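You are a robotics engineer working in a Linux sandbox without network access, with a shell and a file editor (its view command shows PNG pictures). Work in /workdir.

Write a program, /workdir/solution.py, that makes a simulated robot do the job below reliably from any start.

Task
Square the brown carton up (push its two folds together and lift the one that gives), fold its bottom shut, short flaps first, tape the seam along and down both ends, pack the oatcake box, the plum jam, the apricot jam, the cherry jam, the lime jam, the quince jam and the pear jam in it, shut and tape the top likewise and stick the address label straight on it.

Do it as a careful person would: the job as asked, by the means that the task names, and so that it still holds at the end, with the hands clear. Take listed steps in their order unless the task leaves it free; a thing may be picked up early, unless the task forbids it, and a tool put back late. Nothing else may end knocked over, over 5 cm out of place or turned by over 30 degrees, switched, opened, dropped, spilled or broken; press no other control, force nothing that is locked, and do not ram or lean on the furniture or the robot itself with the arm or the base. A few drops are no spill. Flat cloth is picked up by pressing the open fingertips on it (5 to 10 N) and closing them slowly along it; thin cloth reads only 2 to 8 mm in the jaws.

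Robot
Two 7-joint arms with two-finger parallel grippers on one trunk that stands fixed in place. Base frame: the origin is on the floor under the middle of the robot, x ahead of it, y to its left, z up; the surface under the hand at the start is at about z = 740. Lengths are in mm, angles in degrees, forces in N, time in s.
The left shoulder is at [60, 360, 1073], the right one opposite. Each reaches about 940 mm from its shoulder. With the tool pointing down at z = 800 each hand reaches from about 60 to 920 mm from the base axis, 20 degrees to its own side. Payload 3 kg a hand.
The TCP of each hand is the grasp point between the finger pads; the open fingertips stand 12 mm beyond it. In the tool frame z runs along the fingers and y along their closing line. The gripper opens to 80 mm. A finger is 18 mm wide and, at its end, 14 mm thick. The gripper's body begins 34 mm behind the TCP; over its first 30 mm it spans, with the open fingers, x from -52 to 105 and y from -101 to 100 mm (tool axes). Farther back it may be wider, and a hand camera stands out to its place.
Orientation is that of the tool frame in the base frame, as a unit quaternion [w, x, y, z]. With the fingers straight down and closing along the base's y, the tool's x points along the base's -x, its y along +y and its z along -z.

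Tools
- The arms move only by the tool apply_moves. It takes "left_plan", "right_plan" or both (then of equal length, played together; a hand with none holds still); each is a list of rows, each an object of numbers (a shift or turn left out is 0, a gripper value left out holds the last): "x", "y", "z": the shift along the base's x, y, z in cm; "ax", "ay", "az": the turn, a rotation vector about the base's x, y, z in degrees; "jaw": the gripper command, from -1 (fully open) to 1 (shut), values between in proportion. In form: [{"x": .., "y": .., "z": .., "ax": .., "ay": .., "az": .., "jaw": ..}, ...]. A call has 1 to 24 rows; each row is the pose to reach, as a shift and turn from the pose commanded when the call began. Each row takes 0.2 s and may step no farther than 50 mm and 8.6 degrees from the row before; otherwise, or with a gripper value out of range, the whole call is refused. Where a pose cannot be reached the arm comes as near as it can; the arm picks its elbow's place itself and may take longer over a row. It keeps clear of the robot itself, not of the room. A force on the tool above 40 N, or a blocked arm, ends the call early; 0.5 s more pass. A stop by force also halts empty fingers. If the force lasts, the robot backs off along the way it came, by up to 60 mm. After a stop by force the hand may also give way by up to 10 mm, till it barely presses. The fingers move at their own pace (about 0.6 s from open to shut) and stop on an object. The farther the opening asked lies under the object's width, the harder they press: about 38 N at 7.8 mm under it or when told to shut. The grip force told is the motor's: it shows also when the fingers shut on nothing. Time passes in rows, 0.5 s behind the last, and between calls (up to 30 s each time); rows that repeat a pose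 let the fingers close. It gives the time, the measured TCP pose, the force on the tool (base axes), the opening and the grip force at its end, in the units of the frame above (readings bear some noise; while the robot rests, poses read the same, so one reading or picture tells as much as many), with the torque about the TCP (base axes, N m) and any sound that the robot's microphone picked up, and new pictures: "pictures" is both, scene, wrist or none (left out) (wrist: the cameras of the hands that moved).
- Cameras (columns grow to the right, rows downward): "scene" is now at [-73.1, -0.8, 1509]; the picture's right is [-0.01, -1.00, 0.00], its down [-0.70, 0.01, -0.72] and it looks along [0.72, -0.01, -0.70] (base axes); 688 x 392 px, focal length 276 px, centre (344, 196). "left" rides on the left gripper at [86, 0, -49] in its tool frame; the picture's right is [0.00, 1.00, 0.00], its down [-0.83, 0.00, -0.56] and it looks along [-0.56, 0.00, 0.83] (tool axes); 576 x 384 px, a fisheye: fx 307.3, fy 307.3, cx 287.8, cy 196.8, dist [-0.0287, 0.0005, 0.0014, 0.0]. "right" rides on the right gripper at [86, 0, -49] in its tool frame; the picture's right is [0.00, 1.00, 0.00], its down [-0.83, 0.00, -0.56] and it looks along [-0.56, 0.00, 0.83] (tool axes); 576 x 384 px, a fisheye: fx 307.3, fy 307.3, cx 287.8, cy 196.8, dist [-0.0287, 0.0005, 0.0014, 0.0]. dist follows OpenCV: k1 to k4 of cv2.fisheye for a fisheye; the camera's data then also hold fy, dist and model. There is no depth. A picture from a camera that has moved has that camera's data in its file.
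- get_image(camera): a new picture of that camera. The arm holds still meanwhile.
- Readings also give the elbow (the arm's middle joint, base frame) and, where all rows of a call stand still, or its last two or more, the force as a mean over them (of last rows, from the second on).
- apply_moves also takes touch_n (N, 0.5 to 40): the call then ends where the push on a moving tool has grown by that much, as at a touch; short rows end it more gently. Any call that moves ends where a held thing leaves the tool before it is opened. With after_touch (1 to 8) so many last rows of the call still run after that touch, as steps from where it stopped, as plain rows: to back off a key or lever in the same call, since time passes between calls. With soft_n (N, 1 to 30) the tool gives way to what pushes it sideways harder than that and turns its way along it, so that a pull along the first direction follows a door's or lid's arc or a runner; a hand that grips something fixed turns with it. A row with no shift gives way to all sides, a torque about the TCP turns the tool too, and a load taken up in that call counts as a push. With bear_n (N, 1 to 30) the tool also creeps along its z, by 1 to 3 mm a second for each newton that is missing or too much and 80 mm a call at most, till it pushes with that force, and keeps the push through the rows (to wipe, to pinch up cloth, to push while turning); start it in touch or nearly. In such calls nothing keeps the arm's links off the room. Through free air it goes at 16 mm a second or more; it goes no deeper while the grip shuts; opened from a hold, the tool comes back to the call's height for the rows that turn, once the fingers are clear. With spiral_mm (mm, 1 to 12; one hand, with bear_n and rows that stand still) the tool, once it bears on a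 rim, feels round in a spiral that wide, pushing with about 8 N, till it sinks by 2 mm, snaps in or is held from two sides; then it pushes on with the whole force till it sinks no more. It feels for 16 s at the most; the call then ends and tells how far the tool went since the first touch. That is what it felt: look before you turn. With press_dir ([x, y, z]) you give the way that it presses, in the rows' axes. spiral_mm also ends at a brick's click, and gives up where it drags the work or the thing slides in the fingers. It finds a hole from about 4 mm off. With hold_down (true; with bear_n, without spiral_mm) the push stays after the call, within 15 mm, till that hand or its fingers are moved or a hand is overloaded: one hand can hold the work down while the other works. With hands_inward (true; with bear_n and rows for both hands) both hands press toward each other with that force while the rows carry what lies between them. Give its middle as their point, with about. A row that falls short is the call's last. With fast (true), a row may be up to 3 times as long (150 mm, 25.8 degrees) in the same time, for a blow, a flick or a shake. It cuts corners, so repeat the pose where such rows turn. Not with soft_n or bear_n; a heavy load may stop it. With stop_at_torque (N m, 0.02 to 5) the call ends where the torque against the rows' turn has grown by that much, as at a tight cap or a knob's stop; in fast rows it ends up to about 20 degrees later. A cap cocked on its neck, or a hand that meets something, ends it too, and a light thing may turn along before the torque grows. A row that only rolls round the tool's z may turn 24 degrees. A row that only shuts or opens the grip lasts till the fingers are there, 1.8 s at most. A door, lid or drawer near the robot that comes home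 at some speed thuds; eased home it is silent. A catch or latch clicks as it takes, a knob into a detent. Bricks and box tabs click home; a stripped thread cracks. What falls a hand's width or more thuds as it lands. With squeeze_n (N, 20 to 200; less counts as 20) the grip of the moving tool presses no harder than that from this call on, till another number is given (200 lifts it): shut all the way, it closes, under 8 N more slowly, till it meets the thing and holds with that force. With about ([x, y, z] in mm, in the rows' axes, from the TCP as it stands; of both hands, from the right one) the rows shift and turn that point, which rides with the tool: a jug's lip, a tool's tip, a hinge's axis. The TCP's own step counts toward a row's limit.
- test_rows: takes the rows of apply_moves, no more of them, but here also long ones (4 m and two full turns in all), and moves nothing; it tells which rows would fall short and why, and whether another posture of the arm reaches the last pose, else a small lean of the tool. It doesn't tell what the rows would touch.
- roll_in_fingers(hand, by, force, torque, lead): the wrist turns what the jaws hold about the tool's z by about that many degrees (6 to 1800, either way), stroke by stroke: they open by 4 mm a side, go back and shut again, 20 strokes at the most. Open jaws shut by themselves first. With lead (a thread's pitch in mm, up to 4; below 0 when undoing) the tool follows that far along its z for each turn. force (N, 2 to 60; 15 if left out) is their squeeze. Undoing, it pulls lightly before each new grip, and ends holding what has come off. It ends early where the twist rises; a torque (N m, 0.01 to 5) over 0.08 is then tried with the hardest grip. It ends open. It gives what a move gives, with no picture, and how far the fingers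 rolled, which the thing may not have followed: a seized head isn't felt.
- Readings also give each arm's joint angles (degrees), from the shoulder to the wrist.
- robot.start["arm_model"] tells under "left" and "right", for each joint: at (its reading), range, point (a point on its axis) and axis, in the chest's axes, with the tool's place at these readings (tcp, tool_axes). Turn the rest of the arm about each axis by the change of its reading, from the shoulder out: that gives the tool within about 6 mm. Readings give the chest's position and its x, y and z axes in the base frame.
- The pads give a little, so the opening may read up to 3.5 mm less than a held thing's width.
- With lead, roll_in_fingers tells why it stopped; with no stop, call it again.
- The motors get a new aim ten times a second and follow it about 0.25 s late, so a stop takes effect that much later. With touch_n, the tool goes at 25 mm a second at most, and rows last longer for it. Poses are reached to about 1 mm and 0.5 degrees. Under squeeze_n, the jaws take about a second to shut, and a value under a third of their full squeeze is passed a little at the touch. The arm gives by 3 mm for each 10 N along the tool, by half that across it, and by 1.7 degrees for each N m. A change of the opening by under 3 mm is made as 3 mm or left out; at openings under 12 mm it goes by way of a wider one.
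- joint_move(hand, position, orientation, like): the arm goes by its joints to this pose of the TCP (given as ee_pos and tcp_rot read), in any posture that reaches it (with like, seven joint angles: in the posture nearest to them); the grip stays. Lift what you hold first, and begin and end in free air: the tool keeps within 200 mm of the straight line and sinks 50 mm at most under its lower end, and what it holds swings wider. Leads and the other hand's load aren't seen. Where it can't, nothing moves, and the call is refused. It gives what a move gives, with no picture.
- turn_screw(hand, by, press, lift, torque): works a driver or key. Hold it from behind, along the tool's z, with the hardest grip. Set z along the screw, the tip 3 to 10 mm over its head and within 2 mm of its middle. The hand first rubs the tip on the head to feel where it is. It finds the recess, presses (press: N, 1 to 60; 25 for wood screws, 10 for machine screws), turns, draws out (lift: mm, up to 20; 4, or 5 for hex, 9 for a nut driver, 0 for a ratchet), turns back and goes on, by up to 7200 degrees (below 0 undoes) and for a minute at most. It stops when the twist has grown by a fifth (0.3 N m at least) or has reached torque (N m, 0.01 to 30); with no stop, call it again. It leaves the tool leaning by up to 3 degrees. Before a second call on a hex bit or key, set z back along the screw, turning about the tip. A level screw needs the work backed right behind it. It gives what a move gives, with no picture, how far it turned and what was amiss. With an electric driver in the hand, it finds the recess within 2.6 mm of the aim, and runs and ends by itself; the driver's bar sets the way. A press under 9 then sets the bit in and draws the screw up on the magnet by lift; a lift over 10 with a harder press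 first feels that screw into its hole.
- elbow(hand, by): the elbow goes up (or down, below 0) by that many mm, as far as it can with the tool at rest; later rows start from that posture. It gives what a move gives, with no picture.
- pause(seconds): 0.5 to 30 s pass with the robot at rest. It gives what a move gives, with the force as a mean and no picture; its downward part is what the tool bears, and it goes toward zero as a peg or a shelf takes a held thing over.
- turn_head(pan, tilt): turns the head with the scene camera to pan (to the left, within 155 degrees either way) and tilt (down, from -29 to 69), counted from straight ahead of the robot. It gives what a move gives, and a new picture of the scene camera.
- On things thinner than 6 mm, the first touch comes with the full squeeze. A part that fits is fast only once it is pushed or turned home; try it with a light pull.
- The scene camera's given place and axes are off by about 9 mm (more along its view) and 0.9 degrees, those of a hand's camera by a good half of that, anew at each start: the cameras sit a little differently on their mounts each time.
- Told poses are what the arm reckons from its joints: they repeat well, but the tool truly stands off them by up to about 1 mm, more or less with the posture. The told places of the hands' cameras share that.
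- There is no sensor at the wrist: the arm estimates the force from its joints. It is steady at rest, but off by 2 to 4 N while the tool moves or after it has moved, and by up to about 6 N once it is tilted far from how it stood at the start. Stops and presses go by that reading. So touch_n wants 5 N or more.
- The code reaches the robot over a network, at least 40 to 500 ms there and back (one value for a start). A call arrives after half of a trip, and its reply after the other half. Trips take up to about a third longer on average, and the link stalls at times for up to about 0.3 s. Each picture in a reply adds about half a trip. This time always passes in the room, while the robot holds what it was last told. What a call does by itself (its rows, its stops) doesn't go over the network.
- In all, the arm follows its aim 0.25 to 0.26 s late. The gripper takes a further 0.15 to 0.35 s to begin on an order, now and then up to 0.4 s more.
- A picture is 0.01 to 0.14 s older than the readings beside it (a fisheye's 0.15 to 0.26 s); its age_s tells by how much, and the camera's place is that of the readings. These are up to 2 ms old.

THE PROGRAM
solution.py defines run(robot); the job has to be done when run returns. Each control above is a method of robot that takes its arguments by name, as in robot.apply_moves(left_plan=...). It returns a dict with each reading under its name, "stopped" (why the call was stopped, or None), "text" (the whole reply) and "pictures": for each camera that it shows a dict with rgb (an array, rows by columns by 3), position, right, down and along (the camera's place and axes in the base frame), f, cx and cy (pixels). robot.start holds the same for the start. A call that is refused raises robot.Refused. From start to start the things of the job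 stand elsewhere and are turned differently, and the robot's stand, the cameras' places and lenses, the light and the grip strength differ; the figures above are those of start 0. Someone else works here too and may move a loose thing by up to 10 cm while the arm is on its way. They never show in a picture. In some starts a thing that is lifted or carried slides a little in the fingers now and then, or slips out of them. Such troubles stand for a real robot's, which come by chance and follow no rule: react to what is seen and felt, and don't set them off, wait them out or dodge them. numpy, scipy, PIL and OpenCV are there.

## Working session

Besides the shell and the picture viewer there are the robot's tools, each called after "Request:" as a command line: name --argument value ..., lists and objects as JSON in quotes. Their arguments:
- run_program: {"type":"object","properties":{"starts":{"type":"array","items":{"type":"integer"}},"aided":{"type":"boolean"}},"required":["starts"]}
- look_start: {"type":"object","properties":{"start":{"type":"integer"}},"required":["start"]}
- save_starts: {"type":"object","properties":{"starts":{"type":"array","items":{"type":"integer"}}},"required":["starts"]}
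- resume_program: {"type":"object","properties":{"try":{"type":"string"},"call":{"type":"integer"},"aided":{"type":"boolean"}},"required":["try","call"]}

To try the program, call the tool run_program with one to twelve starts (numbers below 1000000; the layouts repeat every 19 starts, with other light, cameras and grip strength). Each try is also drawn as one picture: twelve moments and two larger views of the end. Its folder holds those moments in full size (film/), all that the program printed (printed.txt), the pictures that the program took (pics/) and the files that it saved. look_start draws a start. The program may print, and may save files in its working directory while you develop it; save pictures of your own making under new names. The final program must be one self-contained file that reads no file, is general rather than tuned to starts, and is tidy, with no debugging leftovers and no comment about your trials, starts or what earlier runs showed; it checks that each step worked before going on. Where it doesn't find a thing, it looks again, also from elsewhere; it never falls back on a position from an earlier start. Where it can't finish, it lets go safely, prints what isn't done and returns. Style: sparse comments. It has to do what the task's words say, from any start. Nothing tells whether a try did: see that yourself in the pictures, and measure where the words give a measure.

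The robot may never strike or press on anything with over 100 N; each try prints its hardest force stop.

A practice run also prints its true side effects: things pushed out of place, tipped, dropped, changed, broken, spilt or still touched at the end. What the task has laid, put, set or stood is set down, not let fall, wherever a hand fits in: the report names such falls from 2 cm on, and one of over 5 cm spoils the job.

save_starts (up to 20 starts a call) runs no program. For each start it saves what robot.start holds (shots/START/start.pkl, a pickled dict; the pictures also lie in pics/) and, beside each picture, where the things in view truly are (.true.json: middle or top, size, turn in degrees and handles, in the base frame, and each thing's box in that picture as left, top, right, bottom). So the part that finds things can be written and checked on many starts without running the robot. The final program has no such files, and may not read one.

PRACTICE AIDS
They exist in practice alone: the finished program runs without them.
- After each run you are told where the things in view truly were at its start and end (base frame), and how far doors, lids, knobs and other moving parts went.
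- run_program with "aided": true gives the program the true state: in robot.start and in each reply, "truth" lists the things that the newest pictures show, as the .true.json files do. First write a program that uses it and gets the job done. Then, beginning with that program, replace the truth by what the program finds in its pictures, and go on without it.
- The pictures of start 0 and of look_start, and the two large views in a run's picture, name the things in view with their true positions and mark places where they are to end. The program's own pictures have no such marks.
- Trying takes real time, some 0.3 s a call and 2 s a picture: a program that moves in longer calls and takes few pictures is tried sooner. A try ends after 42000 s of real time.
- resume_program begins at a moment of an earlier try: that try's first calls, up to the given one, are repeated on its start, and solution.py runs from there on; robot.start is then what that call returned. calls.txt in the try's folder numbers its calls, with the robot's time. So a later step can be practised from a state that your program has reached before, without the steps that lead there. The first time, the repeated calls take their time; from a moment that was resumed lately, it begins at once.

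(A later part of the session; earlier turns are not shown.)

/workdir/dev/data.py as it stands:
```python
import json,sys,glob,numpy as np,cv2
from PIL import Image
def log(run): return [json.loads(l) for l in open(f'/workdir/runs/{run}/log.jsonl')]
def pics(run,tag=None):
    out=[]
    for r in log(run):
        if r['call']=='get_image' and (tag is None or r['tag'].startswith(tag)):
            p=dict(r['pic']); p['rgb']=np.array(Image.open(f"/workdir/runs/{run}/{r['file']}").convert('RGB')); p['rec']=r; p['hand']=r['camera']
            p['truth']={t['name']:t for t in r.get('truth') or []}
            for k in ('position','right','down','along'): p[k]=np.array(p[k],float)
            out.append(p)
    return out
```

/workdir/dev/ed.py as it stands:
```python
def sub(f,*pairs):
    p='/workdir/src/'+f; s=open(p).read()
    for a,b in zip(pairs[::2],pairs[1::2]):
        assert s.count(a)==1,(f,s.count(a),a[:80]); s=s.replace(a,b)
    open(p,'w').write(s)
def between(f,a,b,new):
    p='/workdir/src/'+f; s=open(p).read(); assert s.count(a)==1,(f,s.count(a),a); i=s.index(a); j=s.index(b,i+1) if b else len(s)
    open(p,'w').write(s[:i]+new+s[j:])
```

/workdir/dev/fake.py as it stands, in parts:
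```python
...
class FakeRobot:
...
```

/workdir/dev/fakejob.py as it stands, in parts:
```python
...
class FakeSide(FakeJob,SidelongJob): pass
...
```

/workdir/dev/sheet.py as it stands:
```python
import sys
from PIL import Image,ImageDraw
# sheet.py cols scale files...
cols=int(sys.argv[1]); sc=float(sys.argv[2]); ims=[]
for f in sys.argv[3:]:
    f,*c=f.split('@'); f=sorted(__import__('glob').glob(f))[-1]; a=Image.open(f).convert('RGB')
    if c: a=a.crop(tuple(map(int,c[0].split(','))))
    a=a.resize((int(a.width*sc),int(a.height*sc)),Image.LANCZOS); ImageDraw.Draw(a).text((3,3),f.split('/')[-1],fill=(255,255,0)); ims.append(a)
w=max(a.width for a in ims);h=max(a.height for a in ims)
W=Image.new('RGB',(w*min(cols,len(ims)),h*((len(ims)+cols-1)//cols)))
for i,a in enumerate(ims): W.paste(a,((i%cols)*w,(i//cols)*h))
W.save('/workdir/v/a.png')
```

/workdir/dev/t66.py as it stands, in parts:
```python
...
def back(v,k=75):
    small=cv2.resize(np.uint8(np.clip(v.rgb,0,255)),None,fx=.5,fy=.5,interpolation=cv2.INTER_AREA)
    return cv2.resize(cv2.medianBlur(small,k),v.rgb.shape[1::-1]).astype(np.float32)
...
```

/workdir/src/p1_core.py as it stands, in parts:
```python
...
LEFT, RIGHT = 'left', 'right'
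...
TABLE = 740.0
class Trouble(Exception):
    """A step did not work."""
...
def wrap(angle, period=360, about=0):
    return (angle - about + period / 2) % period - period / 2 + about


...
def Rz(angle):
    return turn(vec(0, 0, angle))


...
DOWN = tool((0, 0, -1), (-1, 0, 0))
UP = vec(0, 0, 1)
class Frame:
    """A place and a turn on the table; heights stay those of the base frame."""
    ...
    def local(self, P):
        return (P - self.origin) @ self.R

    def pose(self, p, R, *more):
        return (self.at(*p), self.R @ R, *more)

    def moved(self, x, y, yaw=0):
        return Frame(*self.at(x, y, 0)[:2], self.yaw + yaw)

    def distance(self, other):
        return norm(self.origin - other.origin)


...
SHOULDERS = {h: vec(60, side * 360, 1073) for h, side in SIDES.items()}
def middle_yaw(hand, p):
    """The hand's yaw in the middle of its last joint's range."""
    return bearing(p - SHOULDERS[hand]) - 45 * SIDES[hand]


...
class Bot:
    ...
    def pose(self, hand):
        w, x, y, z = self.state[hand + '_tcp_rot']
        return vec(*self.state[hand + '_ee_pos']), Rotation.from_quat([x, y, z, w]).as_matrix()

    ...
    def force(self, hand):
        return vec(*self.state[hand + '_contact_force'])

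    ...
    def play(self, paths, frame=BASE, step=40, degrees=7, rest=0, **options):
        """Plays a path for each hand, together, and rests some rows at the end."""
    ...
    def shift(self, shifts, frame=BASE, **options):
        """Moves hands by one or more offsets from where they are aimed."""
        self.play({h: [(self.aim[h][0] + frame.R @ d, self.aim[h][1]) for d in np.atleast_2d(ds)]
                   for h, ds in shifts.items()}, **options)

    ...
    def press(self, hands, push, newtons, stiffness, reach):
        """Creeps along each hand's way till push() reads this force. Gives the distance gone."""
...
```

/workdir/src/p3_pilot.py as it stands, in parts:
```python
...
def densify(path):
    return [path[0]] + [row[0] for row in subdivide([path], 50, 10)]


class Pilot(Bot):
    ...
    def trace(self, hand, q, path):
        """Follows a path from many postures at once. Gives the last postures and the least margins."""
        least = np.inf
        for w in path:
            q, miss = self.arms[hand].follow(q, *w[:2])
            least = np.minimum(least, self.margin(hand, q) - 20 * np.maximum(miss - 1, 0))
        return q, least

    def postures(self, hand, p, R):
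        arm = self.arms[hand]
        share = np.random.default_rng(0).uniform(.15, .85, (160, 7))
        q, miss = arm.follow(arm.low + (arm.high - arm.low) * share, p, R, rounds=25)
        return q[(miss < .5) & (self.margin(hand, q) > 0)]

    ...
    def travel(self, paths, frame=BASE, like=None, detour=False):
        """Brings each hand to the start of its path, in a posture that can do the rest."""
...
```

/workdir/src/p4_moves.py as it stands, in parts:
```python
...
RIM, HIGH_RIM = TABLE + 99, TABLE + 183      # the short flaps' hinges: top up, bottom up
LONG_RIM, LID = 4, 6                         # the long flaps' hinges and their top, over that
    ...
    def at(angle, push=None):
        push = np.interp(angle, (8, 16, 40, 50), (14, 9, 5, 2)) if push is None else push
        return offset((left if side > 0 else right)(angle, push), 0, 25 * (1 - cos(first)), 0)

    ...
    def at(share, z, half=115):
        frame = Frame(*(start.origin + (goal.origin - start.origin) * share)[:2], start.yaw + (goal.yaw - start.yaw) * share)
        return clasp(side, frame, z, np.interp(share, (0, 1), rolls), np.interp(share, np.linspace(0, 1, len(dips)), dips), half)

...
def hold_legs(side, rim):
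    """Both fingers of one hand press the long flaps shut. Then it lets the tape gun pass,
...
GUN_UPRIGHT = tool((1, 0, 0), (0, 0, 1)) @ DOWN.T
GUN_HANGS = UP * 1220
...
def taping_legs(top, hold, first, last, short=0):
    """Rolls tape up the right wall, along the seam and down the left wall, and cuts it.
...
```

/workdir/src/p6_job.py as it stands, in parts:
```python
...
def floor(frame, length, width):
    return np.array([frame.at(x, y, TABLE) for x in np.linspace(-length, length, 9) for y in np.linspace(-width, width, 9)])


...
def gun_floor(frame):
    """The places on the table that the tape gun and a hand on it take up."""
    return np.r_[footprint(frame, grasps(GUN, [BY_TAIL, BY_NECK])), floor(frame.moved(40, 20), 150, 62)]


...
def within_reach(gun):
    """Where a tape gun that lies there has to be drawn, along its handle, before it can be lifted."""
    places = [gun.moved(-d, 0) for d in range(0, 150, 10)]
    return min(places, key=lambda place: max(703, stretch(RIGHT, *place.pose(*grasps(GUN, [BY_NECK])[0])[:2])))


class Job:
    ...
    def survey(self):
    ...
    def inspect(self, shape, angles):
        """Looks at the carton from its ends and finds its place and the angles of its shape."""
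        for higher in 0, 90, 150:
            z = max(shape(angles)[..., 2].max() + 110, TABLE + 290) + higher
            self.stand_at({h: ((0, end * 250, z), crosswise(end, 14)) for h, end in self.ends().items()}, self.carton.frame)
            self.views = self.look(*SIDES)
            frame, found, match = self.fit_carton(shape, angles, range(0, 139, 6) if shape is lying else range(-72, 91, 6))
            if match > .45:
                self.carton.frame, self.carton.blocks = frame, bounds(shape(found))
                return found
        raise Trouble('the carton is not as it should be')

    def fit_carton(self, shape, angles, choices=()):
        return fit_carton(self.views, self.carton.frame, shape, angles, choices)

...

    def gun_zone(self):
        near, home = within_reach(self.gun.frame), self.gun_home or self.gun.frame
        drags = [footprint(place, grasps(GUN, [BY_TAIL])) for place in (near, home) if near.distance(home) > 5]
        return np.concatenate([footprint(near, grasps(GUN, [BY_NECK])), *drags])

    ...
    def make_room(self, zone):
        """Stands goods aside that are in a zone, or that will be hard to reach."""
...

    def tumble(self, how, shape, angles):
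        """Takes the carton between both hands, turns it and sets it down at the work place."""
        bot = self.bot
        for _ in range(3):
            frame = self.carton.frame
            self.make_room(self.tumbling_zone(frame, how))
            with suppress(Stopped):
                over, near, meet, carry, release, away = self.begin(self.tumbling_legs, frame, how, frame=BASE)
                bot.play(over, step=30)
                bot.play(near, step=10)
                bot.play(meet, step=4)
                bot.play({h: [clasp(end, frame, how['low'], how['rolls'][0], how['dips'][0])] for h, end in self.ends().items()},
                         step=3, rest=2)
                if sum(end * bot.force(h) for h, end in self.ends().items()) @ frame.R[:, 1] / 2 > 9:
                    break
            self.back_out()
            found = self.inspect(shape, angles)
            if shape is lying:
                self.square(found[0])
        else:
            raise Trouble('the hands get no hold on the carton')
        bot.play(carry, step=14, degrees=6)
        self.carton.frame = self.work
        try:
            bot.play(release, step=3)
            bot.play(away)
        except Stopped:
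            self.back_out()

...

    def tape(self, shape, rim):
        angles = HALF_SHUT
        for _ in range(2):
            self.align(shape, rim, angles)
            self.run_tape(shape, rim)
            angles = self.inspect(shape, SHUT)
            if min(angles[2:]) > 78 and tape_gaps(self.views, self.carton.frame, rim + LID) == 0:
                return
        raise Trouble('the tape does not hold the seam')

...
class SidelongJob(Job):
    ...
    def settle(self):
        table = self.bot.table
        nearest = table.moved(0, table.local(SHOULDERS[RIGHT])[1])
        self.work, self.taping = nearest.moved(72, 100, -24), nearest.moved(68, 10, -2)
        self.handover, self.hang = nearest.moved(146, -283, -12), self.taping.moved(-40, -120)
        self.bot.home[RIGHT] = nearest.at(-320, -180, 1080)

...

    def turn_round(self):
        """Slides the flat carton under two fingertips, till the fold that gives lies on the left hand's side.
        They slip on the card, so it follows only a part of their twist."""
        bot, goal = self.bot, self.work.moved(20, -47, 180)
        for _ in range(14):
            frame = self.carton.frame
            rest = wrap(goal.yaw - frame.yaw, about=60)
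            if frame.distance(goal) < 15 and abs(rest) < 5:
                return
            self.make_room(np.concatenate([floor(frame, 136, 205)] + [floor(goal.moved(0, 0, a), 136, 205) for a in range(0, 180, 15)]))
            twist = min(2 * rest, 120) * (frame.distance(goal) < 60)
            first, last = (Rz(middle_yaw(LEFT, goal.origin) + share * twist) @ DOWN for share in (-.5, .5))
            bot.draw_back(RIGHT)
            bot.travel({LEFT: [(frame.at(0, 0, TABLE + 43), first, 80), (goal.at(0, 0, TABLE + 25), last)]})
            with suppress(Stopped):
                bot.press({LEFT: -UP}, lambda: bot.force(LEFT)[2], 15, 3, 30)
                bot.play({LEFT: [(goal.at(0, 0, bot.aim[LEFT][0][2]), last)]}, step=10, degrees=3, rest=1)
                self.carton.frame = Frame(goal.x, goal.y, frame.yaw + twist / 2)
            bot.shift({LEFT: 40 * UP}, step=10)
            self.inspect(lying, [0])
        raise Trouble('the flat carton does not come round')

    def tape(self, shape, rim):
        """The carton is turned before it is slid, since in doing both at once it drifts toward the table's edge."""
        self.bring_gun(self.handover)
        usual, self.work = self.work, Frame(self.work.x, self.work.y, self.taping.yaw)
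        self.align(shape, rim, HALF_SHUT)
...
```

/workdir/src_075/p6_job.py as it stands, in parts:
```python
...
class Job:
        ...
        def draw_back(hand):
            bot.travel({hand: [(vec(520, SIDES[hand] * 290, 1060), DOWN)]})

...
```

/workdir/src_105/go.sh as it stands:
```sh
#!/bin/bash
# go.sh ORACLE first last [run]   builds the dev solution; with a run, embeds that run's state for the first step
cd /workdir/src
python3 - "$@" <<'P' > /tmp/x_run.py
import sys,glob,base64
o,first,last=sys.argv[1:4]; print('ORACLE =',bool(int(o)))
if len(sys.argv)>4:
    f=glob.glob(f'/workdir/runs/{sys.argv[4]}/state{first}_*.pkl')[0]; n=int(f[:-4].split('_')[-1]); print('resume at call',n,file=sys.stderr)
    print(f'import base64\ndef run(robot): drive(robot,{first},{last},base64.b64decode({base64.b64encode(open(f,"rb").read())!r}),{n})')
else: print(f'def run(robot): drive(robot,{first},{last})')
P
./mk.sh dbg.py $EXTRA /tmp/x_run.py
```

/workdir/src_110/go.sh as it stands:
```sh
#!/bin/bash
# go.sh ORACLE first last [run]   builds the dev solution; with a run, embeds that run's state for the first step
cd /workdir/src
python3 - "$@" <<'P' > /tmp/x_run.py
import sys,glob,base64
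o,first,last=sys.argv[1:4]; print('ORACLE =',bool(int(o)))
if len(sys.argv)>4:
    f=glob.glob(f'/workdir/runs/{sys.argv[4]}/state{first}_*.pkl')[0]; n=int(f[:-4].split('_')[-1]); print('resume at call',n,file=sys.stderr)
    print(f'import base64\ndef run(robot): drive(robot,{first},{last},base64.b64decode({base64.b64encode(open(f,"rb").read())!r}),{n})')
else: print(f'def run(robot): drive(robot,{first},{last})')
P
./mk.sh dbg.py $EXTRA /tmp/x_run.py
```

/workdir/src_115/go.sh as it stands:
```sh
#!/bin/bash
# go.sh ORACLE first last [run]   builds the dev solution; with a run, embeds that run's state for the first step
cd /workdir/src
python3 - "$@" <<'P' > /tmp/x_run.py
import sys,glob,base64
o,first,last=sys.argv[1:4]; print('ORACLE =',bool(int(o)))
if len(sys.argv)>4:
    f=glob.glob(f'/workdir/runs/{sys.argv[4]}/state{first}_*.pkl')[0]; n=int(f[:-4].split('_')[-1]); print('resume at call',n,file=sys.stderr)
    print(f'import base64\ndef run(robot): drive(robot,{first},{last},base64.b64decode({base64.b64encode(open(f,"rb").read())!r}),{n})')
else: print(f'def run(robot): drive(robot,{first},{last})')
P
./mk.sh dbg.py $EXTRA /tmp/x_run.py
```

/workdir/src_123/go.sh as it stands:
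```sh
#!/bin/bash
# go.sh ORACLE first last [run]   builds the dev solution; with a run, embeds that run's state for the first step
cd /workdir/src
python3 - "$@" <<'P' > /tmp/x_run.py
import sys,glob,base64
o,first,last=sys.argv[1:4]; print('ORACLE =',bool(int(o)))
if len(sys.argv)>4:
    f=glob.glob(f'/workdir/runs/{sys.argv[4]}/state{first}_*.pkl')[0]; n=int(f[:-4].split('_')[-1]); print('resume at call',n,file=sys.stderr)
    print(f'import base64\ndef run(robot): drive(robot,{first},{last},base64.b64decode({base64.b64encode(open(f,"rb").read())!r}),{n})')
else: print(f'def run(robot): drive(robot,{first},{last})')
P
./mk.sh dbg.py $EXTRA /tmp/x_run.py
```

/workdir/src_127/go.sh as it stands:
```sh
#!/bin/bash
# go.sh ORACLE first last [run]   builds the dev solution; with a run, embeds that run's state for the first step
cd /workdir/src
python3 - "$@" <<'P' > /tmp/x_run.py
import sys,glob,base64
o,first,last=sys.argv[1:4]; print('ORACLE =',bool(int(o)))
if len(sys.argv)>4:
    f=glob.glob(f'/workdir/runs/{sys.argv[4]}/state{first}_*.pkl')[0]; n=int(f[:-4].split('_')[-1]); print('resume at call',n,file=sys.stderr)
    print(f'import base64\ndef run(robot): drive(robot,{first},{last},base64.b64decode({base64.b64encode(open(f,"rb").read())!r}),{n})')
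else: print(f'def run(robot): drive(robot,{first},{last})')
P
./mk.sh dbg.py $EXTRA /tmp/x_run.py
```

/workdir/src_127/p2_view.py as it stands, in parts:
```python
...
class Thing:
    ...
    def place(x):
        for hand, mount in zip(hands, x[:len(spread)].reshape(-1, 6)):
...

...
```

```bash
cd /workdir; python3 dev/sheet.py 2 1 runs/135_start43/p452_left.png runs/135_start43/p453_right.png runs/135_start5/p476_left.png runs/135_start5/p477_right.png; cat dev/fakejob.py; ls dev | tr '\n' ' '; cat dev/lib.py
```

```text
import lib
def _req(c,m,t=Trouble):
    if not c and any(k in m for k in ('safe way','out of reach','no place','no room')): raise t(m)
lib.require=_req; lib.lies_flat_at=lambda *a:True; lib.tape_gaps=lambda *a:0; lib.LABEL.fit=lambda *a:None
class FakeJob(Job):
    carton=None
    def look(s,*hands): s.robot.t+=1; return [None]*len(hands)
    def survey(s):
        b=s.bot; T={}
        for m in [int(x) for x in os.listdir('/workdir/shots') if int(x)%19==s.n]: T.update(layout(m))
        if s.n==5: T.update(json.load(open('/workdir/dev/T5.json')))
        F=trueframes(T); gun=F.get('blue tape gun')
        for k,d in (('left wall',-120),('back wall',85)):
            if 'brown carton '+k in T: W=T['brown carton '+k]; F['brown carton']=Frame(*W['centre'][:2],wrap(bearing(W['axis'])-180)).moved(0,d)
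        G={3:(861,-356,-1),7:(879,-380,-7),11:(946,-294,22),13:(835,-279,13),14:(856,-295,4)}.get(s.n,(834,-371+(100 if s.n in(4,8) else 0),10))
        F['blue tape gun']=gun if s.n==5 else Frame(*G).moved(-43,-17)
        b.table,b.half_width=find_table([View(p,table_colour(p),np.zeros(6)) for p in s.robot.start['pictures'].values()])
        for x,y,z,yaw,pitch in SURVEY: s.stand_at({h:(vec(x,k*y,z),Rz(k*yaw)@Ry(pitch)@DOWN) for h,k in SIDES.items()},b.table)
        if s.n==5: b.table,b.half_width=Frame(452,292,44.6),600
        s.box,s.label,s.gun,s.carton=(Thing(k,F[n]) for k,n in((BOX,'oatcake box'),(LABEL,'address label'),(GUN,'blue tape gun'),(FLAT,'brown carton')))
        s.label.frame=s.label.frame.moved(0,0,wrap(s.label.frame.yaw,180)-s.label.frame.yaw); s.carton.frame=Frame(s.carton.frame.x,s.carton.frame.y,wrap(s.carton.frame.yaw))
        jars=[]
        for n in JAMS: t=Thing(JAR,Frame(F[n+' jam'].x,F[n+' jam'].y,0)); t.name=n+' jam'; jars.append(t)
        b.things=[s.box,s.label,s.gun,s.carton]+jars; s.goods=[s.box]+jars; s.settle()
    def refind(s,thing,*a,**k):
        if thing.kind is LABEL and s.bot.opening[LEFT]==0: return False
        s.robot.target=thing
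        for h in SIDES: s.robot.minw[h]={JAR:49,BOX:39,GUN:22,FALLEN_BOX:59}.get(thing.kind,0)
        return True
    def look_over(s): s.stand_at({h:(vec(40,k*310,1050),DOWN) for h,k in SIDES.items()},s.bot.table)
    def fit_carton(s,shape,angles,choices=()): return s.carton.frame,angles,1
    def find_fallen(s,*a): return False
    def find_stuck_label(s): s.inspect(TOP_UP,SHUT); f=s.carton.frame.moved(44*s.flap,30); return Frame(f.x,f.y,wrap(f.yaw)+(90 if s.n%2 else -90))
    def put_on_table(s,*a,**k): s.puts=getattr(s,'puts',0)+1; return Job.put_on_table(s,*a,**k)
class FakeSide(FakeJob,SidelongJob): pass
def why(b,hand,q,skip):
    P,r=b.arms[hand].links(q[None]); o={'slack%d'%np.minimum(q-b.arms[hand].low,b.arms[hand].high-q).argmin():3*b.arms[hand].slack(q[None])[0],'trunk':np.hypot(P[0,:,0],P[0,:,1]).min()-190,'table':(P[0,:,2]-TABLE-r).min(),'wall':((b.half_width+15-abs(b.table.local(P)[0,:,1]))-r).min()}
    for t in [t for t in b.things if t is not skip]: g=t.gap(P)[0]-r; o[t.name+str(g.argmin())]=g.min()
    k=min(o,key=o.get); return k,round(o[k])
def explain(b,hand,path,skip=None):
    m,_,top,entry,_,Q=b.plan(hand,path,None); onward=densify([entry]+path); Q=b.postures(hand,*entry[:2]); o=f'{hand} plan {m:.0f} from {b.aim[hand][0]} q {b.joints(hand)} entry {entry[0]} room {b.room_along(hand,[top]+swing(hand,top,entry)):.0f} n={len(Q)}'
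    if len(Q):
        M=b.trace(hand,Q,onward)[1]; q=Q[M.argmax()]; o+=f' best {M.max():.0f} {q}'; w=[]
        for i,x in enumerate(onward): q,miss=b.arms[hand].follow(q[None],*x[:2]); q=q[0]; w.append((why(b,hand,q,skip)[::-1],i,round(miss[0])))
        o+=f' {min(w)} of {len(onward)} miss {max(x[2] for x in w)}'
    return o
_travel=Pilot.travel
def travel(b,paths,frame=BASE,like=None,detour=False,skip=None):
    try: return _travel(b,paths,frame,like,detour)
    except Trouble as e:
        raise type(e)(str(e)+''.join('\n      '+explain(b,h,[frame.pose(*w) for w in p],skip) for h,p in paths.items()))
Pilot.travel=travel
_choose=Job.choose
def choose(s,hand,options,thing):
    c=_choose(s,hand,options,thing)
    if c is None and len(options)<=4:
        for f,g in options[:2]:
            p,R,o=f.pose(*g)
            s.robot.warn.insert(0,f"CHOOSE {thing.name} room{s.bot.room_along(hand,[(p+UP*z,R) for z in (0,20,50,100)],opening=o,skip=thing):.0f} stretch{norm(p-210*R[:,2]-SHOULDERS[hand]):.0f} "+explain(s.bot,hand,[f.pose(*offset(g,0,0,z)) for z in (45,0,45)]))
    return c
FakeJob.choose=choose
if os.environ.get('V'):
  _t2=Pilot.travel
  def travel2(b,paths,frame=BASE,like=None,detour=False):
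    for h,p in paths.items():
        w=b.plan(h,[frame.pose(*x) for x in p],like)
        if w.arc or len(w.postures):
            import lib; A=lib.AMPLE; lib.AMPLE=-999; m0=b.plan(h,[frame.pose(*x) for x in p],None).margin; lib.AMPLE=A
            print(h[0],'arc' if w.arc else 'JM ',b.robot.where()[-40:],'%.0f->%.0f'%(m0,w.margin),b.joints(h).round(),w.postures[0].round() if len(w.postures) else len(w.arc))
    return _t2(b,paths,frame,like,detour)
  Pilot.travel=travel2

def plot(job,P=None,f='/workdir/v/a.png'):
    xs,ys=np.arange(1200,200,-2),np.arange(760,-660,-2); G=np.dstack([*np.meshgrid(xs,ys,indexing='ij'),np.full((len(xs),len(ys)),TABLE)])
    im=np.full(G.shape,255,np.uint8); L=job.bot.table.local(G); im[(L[...,0]>0)&(abs(L[...,1])<job.bot.half_width)]=(200,230,200)
    for t in job.bot.things: im[t.gap(G)<=0]={JAR:(200,150,0),BOX:(255,255,0),GUN:(0,0,255),LABEL:(0,0,0),FLAT:(170,120,80)}[t.kind]
    for h in SIDES: im[abs(np.linalg.norm((G-SHOULDERS[h])[...,:2],axis=2)-760)<1.5]=(0,150,0)
    for p in [] if P is None else P: cv2.circle(im,(int((760-p[1])/2),int((1200-p[0])/2)),1,(255,0,0),-1)
    return im
def chain_of(arm,q,w=80):
    tcp,R,P,X=(a[0] for a in arm.forward(q[None])); bend=P[4]+384*X[4]*np.sign((P[3]-P[4])@X[4])
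    segs=[(P[0],P[2],62),(P[2],P[3],62),(P[3],bend,62),(bend,P[4],52),(P[4]+45*X[5],P[4]-45*X[5],50),(P[4],tcp-210*R[:,2],48),(tcp-250*R[:,2],tcp-130*R[:,2],46)]
    B=np.concatenate([np.linspace(a,b,8) for a,b,_ in segs]+[tcp+hand_points(w)@R.T]); r=np.r_[np.repeat([s[2] for s in segs],8),np.zeros(len(hand_points(w)))]
    return B,r
def arms_gap(arms,q,load=None):
    (A,ra),(B,rb)=(chain_of(arms[h],q[h]) for h in SIDES)
    if load is not None and len(load):
        tcp,R,_,_=arms[RIGHT].forward(q[RIGHT][None]); B=np.r_[B,tcp[0]+load@R[0].T]; rb=np.r_[rb,np.zeros(len(load))]
    D=np.linalg.norm(A[:,None]-B,axis=2)-ra[:,None]-rb; i,j=np.unravel_index(D.argmin(),D.shape)
    return D.min(),min(i//8,7),min(j//8,7)
T5.json cam.py data.py e.py e1.py ed.py ends.py fake.py fakejob.py flap.py flap2.py flap3.py flip.py kin.py last.sh lay.py lg.py lib.py lib0.py mc.py mk.sh pack.py sheet.py swivel.py t1.py t10.py t100.py t101.py t102.py t103.py t104.py t105.py t106.py t107.py t108.py t109.py t11.py t110.py t111.py t112.py t113.py t114.py t115.py t116.py t117.py t118.py t119.py t12.py t120.py t121.py t122.py t123.py t124.py t125.py t126.py t13.py t14.py t15.py t16.py t17.py t18.py t19.py t2.py t20.py t21.py t22.py t23.py t24.py t25.py t26.py t27.py t28.py t29.py t3.py t30.py t31.py t32.py t33.py t34.py t35.py t36.py t37.py t4.py t40.py t41.py t42.py t43.py t44.py t45.py t46.py t47.py t48.py t49.py t5.py t50.py t51.py t52.py t53.py t54.py t55.py t56.py t57.py t58.py t59.py t6.py t60.py t61.py t62.py t63.py t64.py t65.py t66.py t67.py t68.py t69.py t7.py t70.py t71.py t72.py t73.py t74.py t75.py t76.py t77.py t78.py t79.py t8.py t80.py t81.py t82.py t83.py t84.py t85.py t86.py t87.py t88.py t89.py t9.py t90.py t91.py t92.py t93.py t94.py t95.py t96.py t97.py t98.py t99.py tape.py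 top.py turn.py import glob
for _f in sorted(glob.glob('/workdir/src/p[0-9]_*.py')): exec(compile(open(_f).read(),_f,'exec'))
from data import *
import pickle,time,os
np.set_printoptions(precision=1,suppress=True,linewidth=220)
def save(im,f='/workdir/v/a.png'): Image.fromarray(np.uint8(im)).save(f)
def trueframes(T):
    o={}
    for n,t in T.items():
        if n.endswith(' jam') or n=='oatcake box': o[n]=Frame(*t['centre'][:2],t['yaw'])
        elif n=='address label': o[n]=Frame(*t['centre'][:2],t['yaw']+90)
        elif n=='blue tape gun': o[n]=Frame(*t['handles'][0][:2],t['yaw']).moved(50,0)
        elif n=='brown carton': o[n]=Frame(*t['centre'][:2],t['yaw']+90).moved(0,-85)
    return o
def err(f,t,period=360): return 'None' if f is None else str(vec(*t.local(f.origin)[:2],wrap(f.yaw-t.yaw,period)))
```

View /workdir/v/a.png

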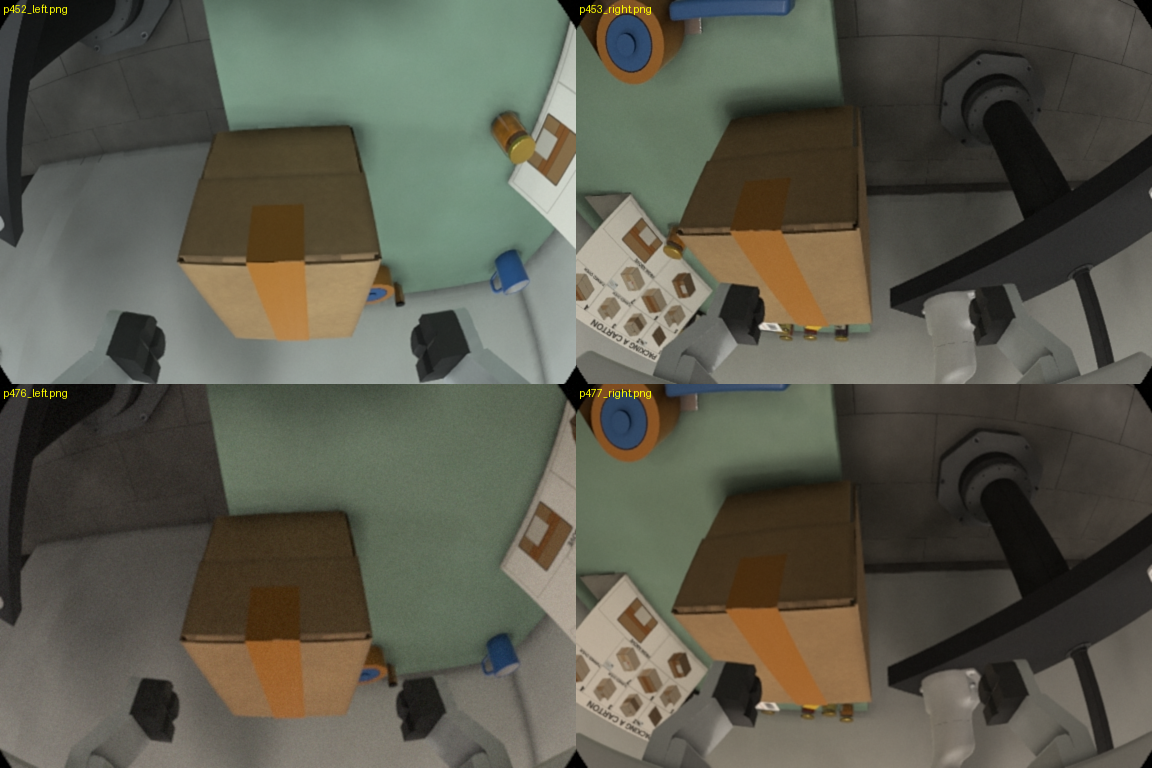

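```bash
cd /workdir/dev; cat > t127.py <<'E'
from fake import *
from multiprocessing import Pool
r=FakeRobot(5); job=FakeSide(r); r.job=job; job.n=5; job.survey(); b=job.bot
b.things=[]; T=b.table; N=T.moved(0,T.local(SHOULDERS[RIGHT])[1])
def best(hand,path):
    path=densify(path); Q=b.postures(hand,*path[0][:2])
    if not len(Q): return -99
    return round(b.trace(hand,Q,path)[1].max())
def ev(a):
    f=N.moved(*a); o=[]
    hanging=job.hang.pose(GUN_HANGS, GUN_UPRIGHT @ job.gun_hold)
    for rim in HIGH_RIM,RIM:
        o.append([best(RIGHT,[hanging]+[f.pose(*w) for w in sum(taping_legs(rim+LID,job.gun_hold,*le),[])]) for le in ((18,-66),(36,-66),(50,-75))]+[best(LEFT,[f.pose(*w) for w in sum(hold_legs(1,rim),[])])])
    return a,o
with Pool(2) as p:
    for o in p.imap(ev,[(68,10,-2),(72,10,-2),(68,10,-4),(68,10,-6),(64,10,-6),(60,10,-2),(60,10,-6),(68,-10,-6),(68,30,-6),(68,10,0),(68,10,2)]): print(*o,flush=True)
E
OMP_NUM_THREADS=1 python3 t127.py; cd ..; python3 dev/lg.py 135_start43 384 440 | cut -c1-200
```

```text
(68, 10, -2) [[11, 1, -183, 55], [6, -169, -170, 33]]
(72, 10, -2) [[12, 4, -177, 56], [8, -166, -170, 35]]
(68, 10, -4) [[10, -2, -176, 59], [8, -3, -172, 39]]
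(68, 10, -6) [[11, -13, -25, 64], [9, -8, -168, 45]]
(64, 10, -6) [[10, -14, -20, 63], [8, -10, -170, 43]]
(60, 10, -2) [[8, -4, -185, 52], [3, -176, -172, 30]]
(60, 10, -6) [[11, -15, -17, 61], [6, -12, -172, 41]]
(68, -10, -6) [[-3, -19, -165, 69], [-4, -18, -166, 49]]
(68, 30, -6) [[-2, -9, -35, 61], [-3, -7, -169, 40]]
(68, 10, 0) [[15, 7, -186, 50], [15, -171, -170, 28]]
(68, 10, 2) [[18, 11, -182, 45], [13, -173, -172, 23]]
384 apply pick:1459>take:1466>play:249 l[453 401 1098]F[0 0 1]w80 r[799 12 799]F[-3 0 0]w56 
385 apply take:1467>feel:289>play:249 l[453 400 1098]F[0 0 1]w80 r[800 11 770]F[-3 -1 3]w56 
386 apply take:1467>grip:283>play:249 l[453 400 1098]F[0 0 1]w80 r[800 10 770]F[0 0 3]w22 
387 apply take:1476>shift:279>play:249 l[453 400 1098]F[0 0 1]w80 r[800 12 857]F[-1 0 -5]w22 
388 apply set_out:807>change_posture:832>play:249 l[535 333 1090]F[0 -1 0]w80 r[800 12 857]F[-3 0 -4]w22 
389 apply set_out:807>change_posture:832>play:249 l[649 337 1085]F[0 1 1]w80 r[800 12 857]F[-2 0 -4]w22 
390 apply travel:2218>travel:797>play:249 l[650 337 1084]F[1 1 0]w0 r[800 12 857]F[-2 1 -4]w22 
391 apply set_out:807>change_posture:832>play:249 l[649 337 1085]F[1 0 0]w0 r[797 39 1114]F[-1 0 -5]w22 
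392 apply set_out:807>change_posture:832>play:249 l[649 337 1084]F[2 0 -1]w0 r[676 104 1260]F[-1 1 -4]w22 
393 apply set_out:807>change_posture:837>play:249 l[649 337 1085]F[2 0 0]w0 r[676 104 1260]F[-1 1 -3]w22 
394 joint set_out:807>change_posture:841>reposture:307 l[649 337 1085]F[2 0 -1]w0 r[676 102 1260]F[-1 1 -4]w22 
395 apply travel:2218>travel:797>play:249 l[649 337 1085]F[2 -1 -1]w0 r[676 103 1221]F[-1 1 -3]w22 
395 MARGIN right -7 run_tape>handle>get_ready
396 apply handle:1547>get_ready:1862>play:249 l[758 220 1085]F[1 1 0]w0 r[676 103 1220]F[0 1 -2]w22 
397 apply handle:1547>get_ready:1863>play:249 l[686 152 1085]F[3 2 -3]w0 r[676 103 1220]F[-2 0 -1]w22 
398 apply handle:1547>get_ready:1864>play:249 l[573 307 1085]F[1 0 -1]w0 r[676 103 1220]F[-2 0 -4]w22 
399 apply handle:1547>get_ready:1866>play:249 l[573 307 1085]F[1 0 0]w0 r[792 32 1164]F[0 2 -4]w22 
400 apply set_out:807>change_posture:832>play:249 l[568 276 1120]F[1 2 0]w0 r[793 31 1163]F[-1 0 -4]w22 
401 apply set_out:807>change_posture:832>play:249 l[581 270 1130]F[1 0 -1]w0 r[793 31 1163]F[-2 1 -4]w22 
402 apply travel:2218>travel:797>play:249 l[582 270 1051]F[1 0 0]w80 r[792 32 1163]F[-1 1 -3]w22 
403 apply tape:1835>run_tape:1872>play:249 l[582 270 998]F[1 0 0]w80 r[792 31 1164]F[-1 1 -4]w22 
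404 apply tape:1835>run_tape:1873>play:249 l[582 270 943]F[-1 1 10]w40 r[792 31 1164]F[-1 1 -3]w22 
405 apply tape:1835>run_tape:1875>play:249 l[581 270 943]F[0 0 8]w40 r[832 -12 992]F[0 0 -4]w22 
406 apply tape:1835>run_tape:1877>play:249 l[581 270 943]F[-2 1 9]w40 r[811 10 993]F[3 -4 -4]w22 heard: rip
407 apply tape:1835>run_tape:1878>play:249 l[581 270 943]F[-2 1 9]w40 r[792 32 1085]F[-1 2 -4]w22 heard: rip
408 apply tape:1835>run_tape:1878>play:249 l[582 270 943]F[0 0 9]w40 r[738 93 1116]F[0 0 -4]w22 
409 apply press:301>shift:279>play:249 l[582 270 943]F[0 0 8]w40 r[738 94 1114]F[0 1 -3]w22 
410 apply press:301>shift:279>play:249 l[582 270 943]F[-1 1 8]w40 r[738 94 1114]F[0 1 2]w22 heard: rip
411 apply press:301>shift:279>play:249 l[581 270 943]F[0 0 8]w40 r[737 93 1114]F[1 2 3]w22 
412 apply press:301>shift:279>play:249 l[581 270 943]F[0 0 8]w40 r[737 93 1114]F[1 2 3]w22 
413 apply tape:1835>run_tape:1881>play:249 l[582 270 943]F[-1 0 8]w41 r[676 161 1115]F[1 0 0]w22 heard: rip, rip, rip
414 apply tape:1835>run_tape:1882>play:249 l[581 270 951]F[1 0 -2]w41 r[676 161 1115]F[0 0 0]w22 
415 apply tape:1835>run_tape:1883>play:249 l[320 495 1228]F[2 1 -1]w80 r[676 161 1115]F[0 1 2]w22 
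416 apply tape:1835>run_tape:1884>play:249 l[321 495 1229]F[2 1 0]w80 r[590 259 1123]F[0 0 6]w22 heard: rip, rip
417 apply tape:1835>run_tape:1884>play:249 l[321 495 1229]F[2 1 1]w80 r[502 357 1108]F[0 1 2]w22 heard: rip, rip
418 apply tape:1835>run_tape:1884>play:249 l[321 495 1229]F[2 1 1]w80 r[447 420 1042]F[0 0 -1]w22 
419 apply tape:1835>run_tape:1885>play:249 l[651 191 1117]F[1 -1 -1]w80 r[447 420 1042]F[1 1 0]w22 
420 apply tape:1835>run_tape:1887>play:249 l[680 196 962]F[1 0 0]w80 r[447 420 1042]F[1 0 0]w22 
421 apply tape:1835>run_tape:1888>play:249 l[681 196 941]F[0 2 7]w80 r[447 420 1042]F[1 0 0]w22 
422 apply tape:1835>run_tape:1889>play:249 l[681 194 941]F[2 -1 6]w80 r[434 433 1011]F[-3 4 -1]w22 heard: rip
423 apply tape:1835>run_tape:1890>play:249 l[681 194 941]F[3 -2 6]w80 r[436 432 971]F[-3 7 -1]w22 heard: rip
424 apply tape:1835>run_tape:1891>play:249 l[681 194 941]F[1 0 7]w80 r[444 424 1020]F[0 1 -4]w22 heard: snap
425 apply tape:1835>run_tape:1892>play:249 l[571 230 1218]F[1 0 0]w80 r[444 424 1020]F[-1 0 -4]w22 
426 apply tape:1835>run_tape:1894>play:249 l[300 518 1248]F[1 -1 -1]w80 r[444 425 1021]F[1 0 -3]w22 
427 apply run_tape:1895>handle:1547>play:249 l[300 518 1249]F[0 0 0]w80 r[704 132 1230]F[1 -1 -3]w22 
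428 apply set_out:807>change_posture:832>play:249 l[301 518 1249]F[0 0 0]w80 r[760 97 1136]F[-1 1 -4]w22 
429 apply set_out:807>change_posture:832>play:249 l[300 518 1249]F[0 1 0]w80 r[791 52 1034]F[0 0 -4]w22 
430 apply set_out:807>change_posture:832>play:249 l[300 518 1249]F[0 1 0]w80 r[793 6 937]F[-2 0 -4]w22 
431 apply set_out:807>change_posture:837>play:249 l[300 518 1248]F[1 1 -1]w80 r[793 5 1017]F[-2 0 -6]w22 
432 joint set_out:807>change_posture:841>reposture:307 l[301 518 1248]F[1 1 -1]w80 r[794 5 1017]F[-1 -1 -6]w22 
433 apply travel:2218>travel:797>play:249 l[300 518 1248]F[1 1 -1]w80 r[794 6 857]F[-1 0 -4]w22 
434 apply put:1489>feel:289>play:249 l[300 518 1248]F[1 1 -1]w80 r[794 6 770]F[-4 0 4]w22 
435 apply let_go:1498>grip:283>play:249 l[300 518 1248]F[0 1 -1]w80 r[793 6 771]F[-2 1 1]w36 
436 apply let_go:1501>shift:279>play:249 l[301 518 1248]F[0 1 0]w80 r[793 6 796]F[1 0 -4]w36 
437 apply let_go:1502>shift:279>play:249 l[301 518 1248]F[1 1 0]w80 r[793 6 858]F[-1 0 -1]w36 
438 apply travel:2218>travel:797>play:249 l[301 518 1248]F[1 0 0]w80 r[726 -38 814]F[-1 -1 -1]w56 
439 apply pick:1451>glide:827>play:249 l[301 518 1248]F[1 0 0]w80 r[726 -38 920]F[-1 0 -1]w56 
440 pause pick:1452>look:1296>rest:269 l[300 518 1248]F[1 0 0]w80 r[726 -37 920]F[-1 0 -1]w56 
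```

```bash
cd /workdir/dev; cat ed.py; cat > e.py <<'E'
from ed import *
J='p6_job.py'
sub(J,"""            frame, found, match = self.fit_carton(shape, angles, range(0, 139, 6) if shape is lying else range(-72, 91, 6))
""","""            choices = range(0, 139, 6) if shape is lying else [a for a in range(-72, 91, 6) if a > min(angles) - 75]
            frame, found, match = self.fit_carton(shape, angles, choices)
""")
sub(J,"""    def tumble(self, how, shape, angles):
        \"\"\"Takes the carton between both hands, turns it and sets it down at the work place.\"\"\"
        bot = self.bot
        for _ in range(3):
            frame = self.carton.frame
""","""    def clasping_frame(self):
        return self.carton.frame

    def tumble(self, how, shape, angles):
        \"\"\"Takes the carton between both hands, turns it and sets it down at the work place.\"\"\"
        bot = self.bot
        for _ in range(3):
            frame = self.clasping_frame()
""")
sub(J,"""    def gun_zone(self):
        return np.concatenate([gun_floor(within_reach(self.handover))""","""    def clasping_frame(self):
        \"\"\"The right hand cannot face a carton that is turned farther than for taping; clasping it turns it back.\"\"\"
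        return self.carton.frame.moved(0, 0, min(0, wrap(self.taping.yaw - self.carton.frame.yaw, 180)))

    def gun_zone(self):
        return np.concatenate([gun_floor(within_reach(self.handover))""")
sub(J,"nearest.moved(68, 10, -2)","nearest.moved(68, 10, -3)")
between(J,"    def turn_round(self):","    def tape(self, shape, rim):\n        \"\"\"The carton is turned",'''    def turn_round(self):
        """Turns the flat carton under two fingertips, till the fold that gives lies on the left hand's side.
        They rub it to and fro meanwhile, since it follows their twist only while it slides."""
        bot, goal = self.bot, self.work.moved(20, -47, 180)
        places = goal, goal.moved(-12, -28)
        for _ in range(14):
            frame = self.carton.frame
            rest = wrap(goal.yaw - frame.yaw, about=60)
            if frame.distance(goal) < 15 and abs(rest) < 5:
                return
            self.make_room(np.concatenate([floor(frame, 136, 205)]
                                          + [floor(place.moved(0, 0, a), 136, 205) for place in places for a in range(0, 180, 15)]))
            twist = min(rest, 70) * (frame.distance(goal) < 60)
            holds = [Rz(middle_yaw(LEFT, goal.origin) + share * twist) @ DOWN for share in np.linspace(-.5, .5, 3 + 2 * int(twist > 0) * int(twist / 9))]
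            bot.draw_back(RIGHT)
            bot.travel({LEFT: [(frame.at(0, 0, TABLE + 43), holds[0], 80), (goal.at(0, 0, TABLE + 25), holds[-1])]})
            with suppress(Stopped):
                bot.press({LEFT: -UP}, lambda: bot.force(LEFT)[2], 15, 3, 30)
                z = bot.aim[LEFT][0][2]
                bot.play({LEFT: [(places[i % 2].at(0, 0, z), R) for i, R in enumerate(holds)]}, step=11, rest=1)
                self.carton.frame = Frame(goal.x, goal.y, frame.yaw + .6 * twist)
            bot.shift({LEFT: 40 * UP}, step=10)
            self.inspect(lying, [0])
        raise Trouble('the flat carton does not come round')

''')
E
python3 e.py; cd ../src; grep -n "def turn_round" -A32 p6_job.py; ./go.sh 0 2 2 135_start62
```

```text
def sub(f,*pairs):
    p='/workdir/src/'+f; s=open(p).read()
    for a,b in zip(pairs[::2],pairs[1::2]):
        assert s.count(a)==1,(f,s.count(a),a[:80]); s=s.replace(a,b)
    open(p,'w').write(s)
def between(f,a,b,new):
    p='/workdir/src/'+f; s=open(p).read(); assert s.count(a)==1,(f,s.count(a),a); i=s.index(a); j=s.index(b,i+1) if b else len(s)
    open(p,'w').write(s[:i]+new+s[j:])
881:    def turn_round(self):
882-        """Turns the flat carton under two fingertips, till the fold that gives lies on the left hand's side.
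883-        They rub it to and fro meanwhile, since it follows their twist only while it slides."""
884-        bot, goal = self.bot, self.work.moved(20, -47, 180)
885-        places = goal, goal.moved(-12, -28)
886-        for _ in range(14):
887-            frame = self.carton.frame
888-            rest = wrap(goal.yaw - frame.yaw, about=60)
889-            if frame.distance(goal) < 15 and abs(rest) < 5:
890-                return
891-            self.make_room(np.concatenate([floor(frame, 136, 205)]
892-                                          + [floor(place.moved(0, 0, a), 136, 205) for place in places for a in range(0, 180, 15)]))
893-            twist = min(rest, 70) * (frame.distance(goal) < 60)
894-            holds = [Rz(middle_yaw(LEFT, goal.origin) + share * twist) @ DOWN for share in np.linspace(-.5, .5, 3 + 2 * int(twist > 0) * int(twist / 9))]
895-            bot.draw_back(RIGHT)
896-            bot.travel({LEFT: [(frame.at(0, 0, TABLE + 43), holds[0], 80), (goal.at(0, 0, TABLE + 25), holds[-1])]})
897-            with suppress(Stopped):
898-                bot.press({LEFT: -UP}, lambda: bot.force(LEFT)[2], 15, 3, 30)
899-                z = bot.aim[LEFT][0][2]
900-                bot.play({LEFT: [(places[i % 2].at(0, 0, z), R) for i, R in enumerate(holds)]}, step=11, rest=1)
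901-                self.carton.frame = Frame(goal.x, goal.y, frame.yaw + .6 * twist)
902-            bot.shift({LEFT: 40 * UP}, step=10)
903-            self.inspect(lying, [0])
904-        raise Trouble('the flat carton does not come round')
905-
906-    def tape(self, shape, rim):
907-        """The carton is turned before it is slid, since in doing both at once it drifts toward the table's edge."""
908-        self.bring_gun(self.handover)
909-        usual, self.work = self.work, Frame(self.work.x, self.work.y, self.taping.yaw)
910-        self.align(shape, rim, HALF_SHUT)
911-        self.work = self.taping
912-        super().tape(shape, rim)
913-        self.work = usual if shape is BOTTOM_UP else self.taping.moved(30, 100, -3)resume at call 89
```

```bash
cd /workdir/dev; cat > e.py <<'E'
from ed import *
J='p6_job.py'
sub(J,"""            twist = min(rest, 70) * (frame.distance(goal) < 60)
            holds = [Rz(middle_yaw(LEFT, goal.origin) + share * twist) @ DOWN for share in np.linspace(-.5, .5, 3 + 2 * int(twist > 0) * int(twist / 9))]
""","""            twist = np.clip(rest, -70, 70) * (frame.distance(goal) < 60)
            yaws = middle_yaw(LEFT, goal.origin) + twist * np.linspace(-.5, .5, 3 + 2 * int(abs(twist) / 9))
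            holds = [Rz(yaw) @ DOWN for yaw in yaws]
""")
E
python3 e.py; cd ../src; ./go.sh 0 2 2 135_start62
```

```text
resume at call 89
```

Request:
resume_program --try "135_start62" --call 89 --aided true

```text
start 62: the program ran to its end; ended at 472 s after 141 calls; force stops 0; side effects: none; picture: runs/136_start62/film.png
truly, at the start (base frame, mm): oatcake box middle [323.0, 628.0, 770.0], turned 107.0 degrees; brown carton inside top [558.0, 540.0, 828.0], turned -50.0 degrees; plum jam middle [411.0, 362.0, 772.0], turned -14.0 degrees; apricot jam middle [291.0, 507.0, 772.0], turned 135.0 degrees; cherry jam middle [255.0, 766.0, 772.0], turned 53.0 degrees; lime jam middle [709.0, 136.0, 772.0], turned 39.0 degrees; quince jam middle [807.0, 29.0, 772.0], turned 22.0 degrees; pear jam middle [735.0, 278.0, 772.0], turned -35.0 degrees; address label middle [444.0, 736.0, 815.0], turned -50.0 degrees; brown carton left bottom flap middle [500.0, 538.0, 749.0], turned to 0.0 degrees (shut 90.0, open 0.0); brown carton front bottom flap middle [520.0, 508.0, 742.0], turned to 0.0 degrees (shut 90.0, open 0.0); brown carton left wall middle [570.0, 595.0, 749.0], turned to 2.0 degrees (shut 90.0, open 0.0); brown carton back bottom flap middle [629.0, 378.0, 752.0], turned to 0.0 degrees (shut 90.0, open 0.0); brown carton right bottom flap middle [654.0, 353.0, 745.0], turned to -0.0 degrees (shut 90.0, open 0.0); label feeder middle [464.0, 753.0, 777.0], turned -50.0 degrees
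truly, at the end (base frame, mm): brown carton middle [632.0, 168.0, 742.0], turned 111.0 degrees; oatcake box middle [323.0, 628.0, 770.0], turned 107.0 degrees; brown carton inside top [674.0, 184.0, 828.0], turned 111.0 degrees; plum jam middle [182.0, 697.0, 772.0], turned 61.0 degrees; apricot jam middle [378.0, 520.0, 772.0], turned 120.0 degrees; cherry jam middle [255.0, 766.0, 772.0], turned 53.0 degrees; lime jam middle [428.0, 893.0, 772.0], turned 24.0 degrees; quince jam middle [369.0, 832.0, 772.0], turned 8.0 degrees; pear jam middle [275.0, 859.0, 772.0], turned 70.0 degrees; address label middle [444.0, 736.0, 815.0], turned -50.0 degrees; brown carton left wall middle [645.0, 135.0, 749.0], turned to 2.0 degrees (shut 90.0, open 0.0); brown carton right wall middle [557.0, 359.0, 745.0], turned to 2.0 degrees (shut 90.0, open 0.0); brown carton left top flap middle [561.0, 102.0, 749.0], turned to 0.0 degrees (shut 90.0, open 0.0); brown carton right bottom flap middle [641.0, 391.0, 745.0], turned to -0.1 degrees (shut 90.0, open 0.0); brown carton back wall middle [570.0, 326.0, 752.0], turned to 178.0 degrees (shut 90.0, open 0.0); brown carton left bottom flap middle [729.0, 168.0, 749.0], turned to 0.0 degrees (shut 90.0, open 0.0)
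truly, parts that move: brown carton left bottom flap turns from 90 (shut) to 0 (open) degrees: 0 at the start, 0 to 0 on the way, 0 at the end; brown carton front bottom flap turns from 90 (shut) to 0 (open) degrees: 0 at the start, 0 to 0 on the way, 0 at the end; brown carton left wall turns from 90 (shut) to 0 (open) degrees: 2 at the start, 2 to 2 on the way, 2 at the end; brown carton back bottom flap turns from 90 (shut) to 0 (open) degrees: 0 at the start, 0 to 0.5 on the way, 0.4 at the end; brown carton right bottom flap turns from 90 (shut) to 0 (open) degrees: -0 at the start, -0.1 to -0 on the way, -0.1 at the end; brown carton left top flap turns from 90 (shut) to 0 (open) degrees: 0 at the start, 0 to 0 on the way, 0 at the end; brown carton front top flap turns from 90 (shut) to 0 (open) degrees: 0 at the start, 0 to 0 on the way, 0 at the end; brown carton back wall turns from 90 (shut) to 0 (open) degrees: 178 at the start, 178 to 178 on the way, 178 at the end
done 230 320
```

```bash
cd /workdir; python3 dev/lg.py 136_start62 | cut -c1-220
```

```text
89 STEP 2 turning the flat carton wall 0
93 refind plum jam True  moved 2.5 err [-0.3  0.9  0. ]
109 refind pear jam True  moved 1.3 err [-1.6  0.1  0. ]
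128 REFIND lime jam False  moved 0.0 err [-0.1 -0.5  0. ]
128 refind quince jam True  moved 1.0 err [-0.4  0.1  0. ]
144 CARTON lying 2 guess (598.2, 247.4, 39.3) [0] got (614.7, 269.6, 37.4) [4] 0.8 true (616.0, 272.0, 37.5) [2] [2.0]
164 CARTON lying 2 guess (598.2, 247.4, 79.4) [0] got (608.6, 250.3, 74.1) [4] 0.76 true (460.0, 167.6, -15.7) [2] [2.0]
182 CARTON lying 2 guess (598.2, 247.4, 116.1) [0] got (606.3, 249.7, 112.8) [4] 0.8 true (608.0, 250.0, -247.5) [2] [2.0]
199 CARTON lying 2 guess (598.2, 247.4, 154.8) [0] got (608.3, 246.6, 159.3) [4] 0.82 true (609.5, 246.0, -200.2) [2] [2.0]
215 CARTON lying 2 guess (598.2, 247.4, 184.3) [0] got (601.0, 247.2, 195.3) [4] 0.82 true (603.0, 246.0, -164.1) [2] [2.0]
230 CARTON lying 2 guess (598.2, 247.4, 198.7) [0] got (598.2, 248.6, 200.9) [4] 0.83 true (601.0, 247.0, -158.6) [2] [2.0]
```

```bash
cd /workdir/src; ./go.sh 0 0 99; cd ../dev; A=1 N=40 OMP_NUM_THREADS=1 timeout 500 python3 fake.py 5
```

```text
5: t=1886 calls=711 jm=23 moved=8 longJM 403 left pack:722>stow:736>put:282>travel:143
    longJM 434 left stick_label:785>lay_label:769>travel:143
    longJM 609 left stand_at:109>travel:143
```

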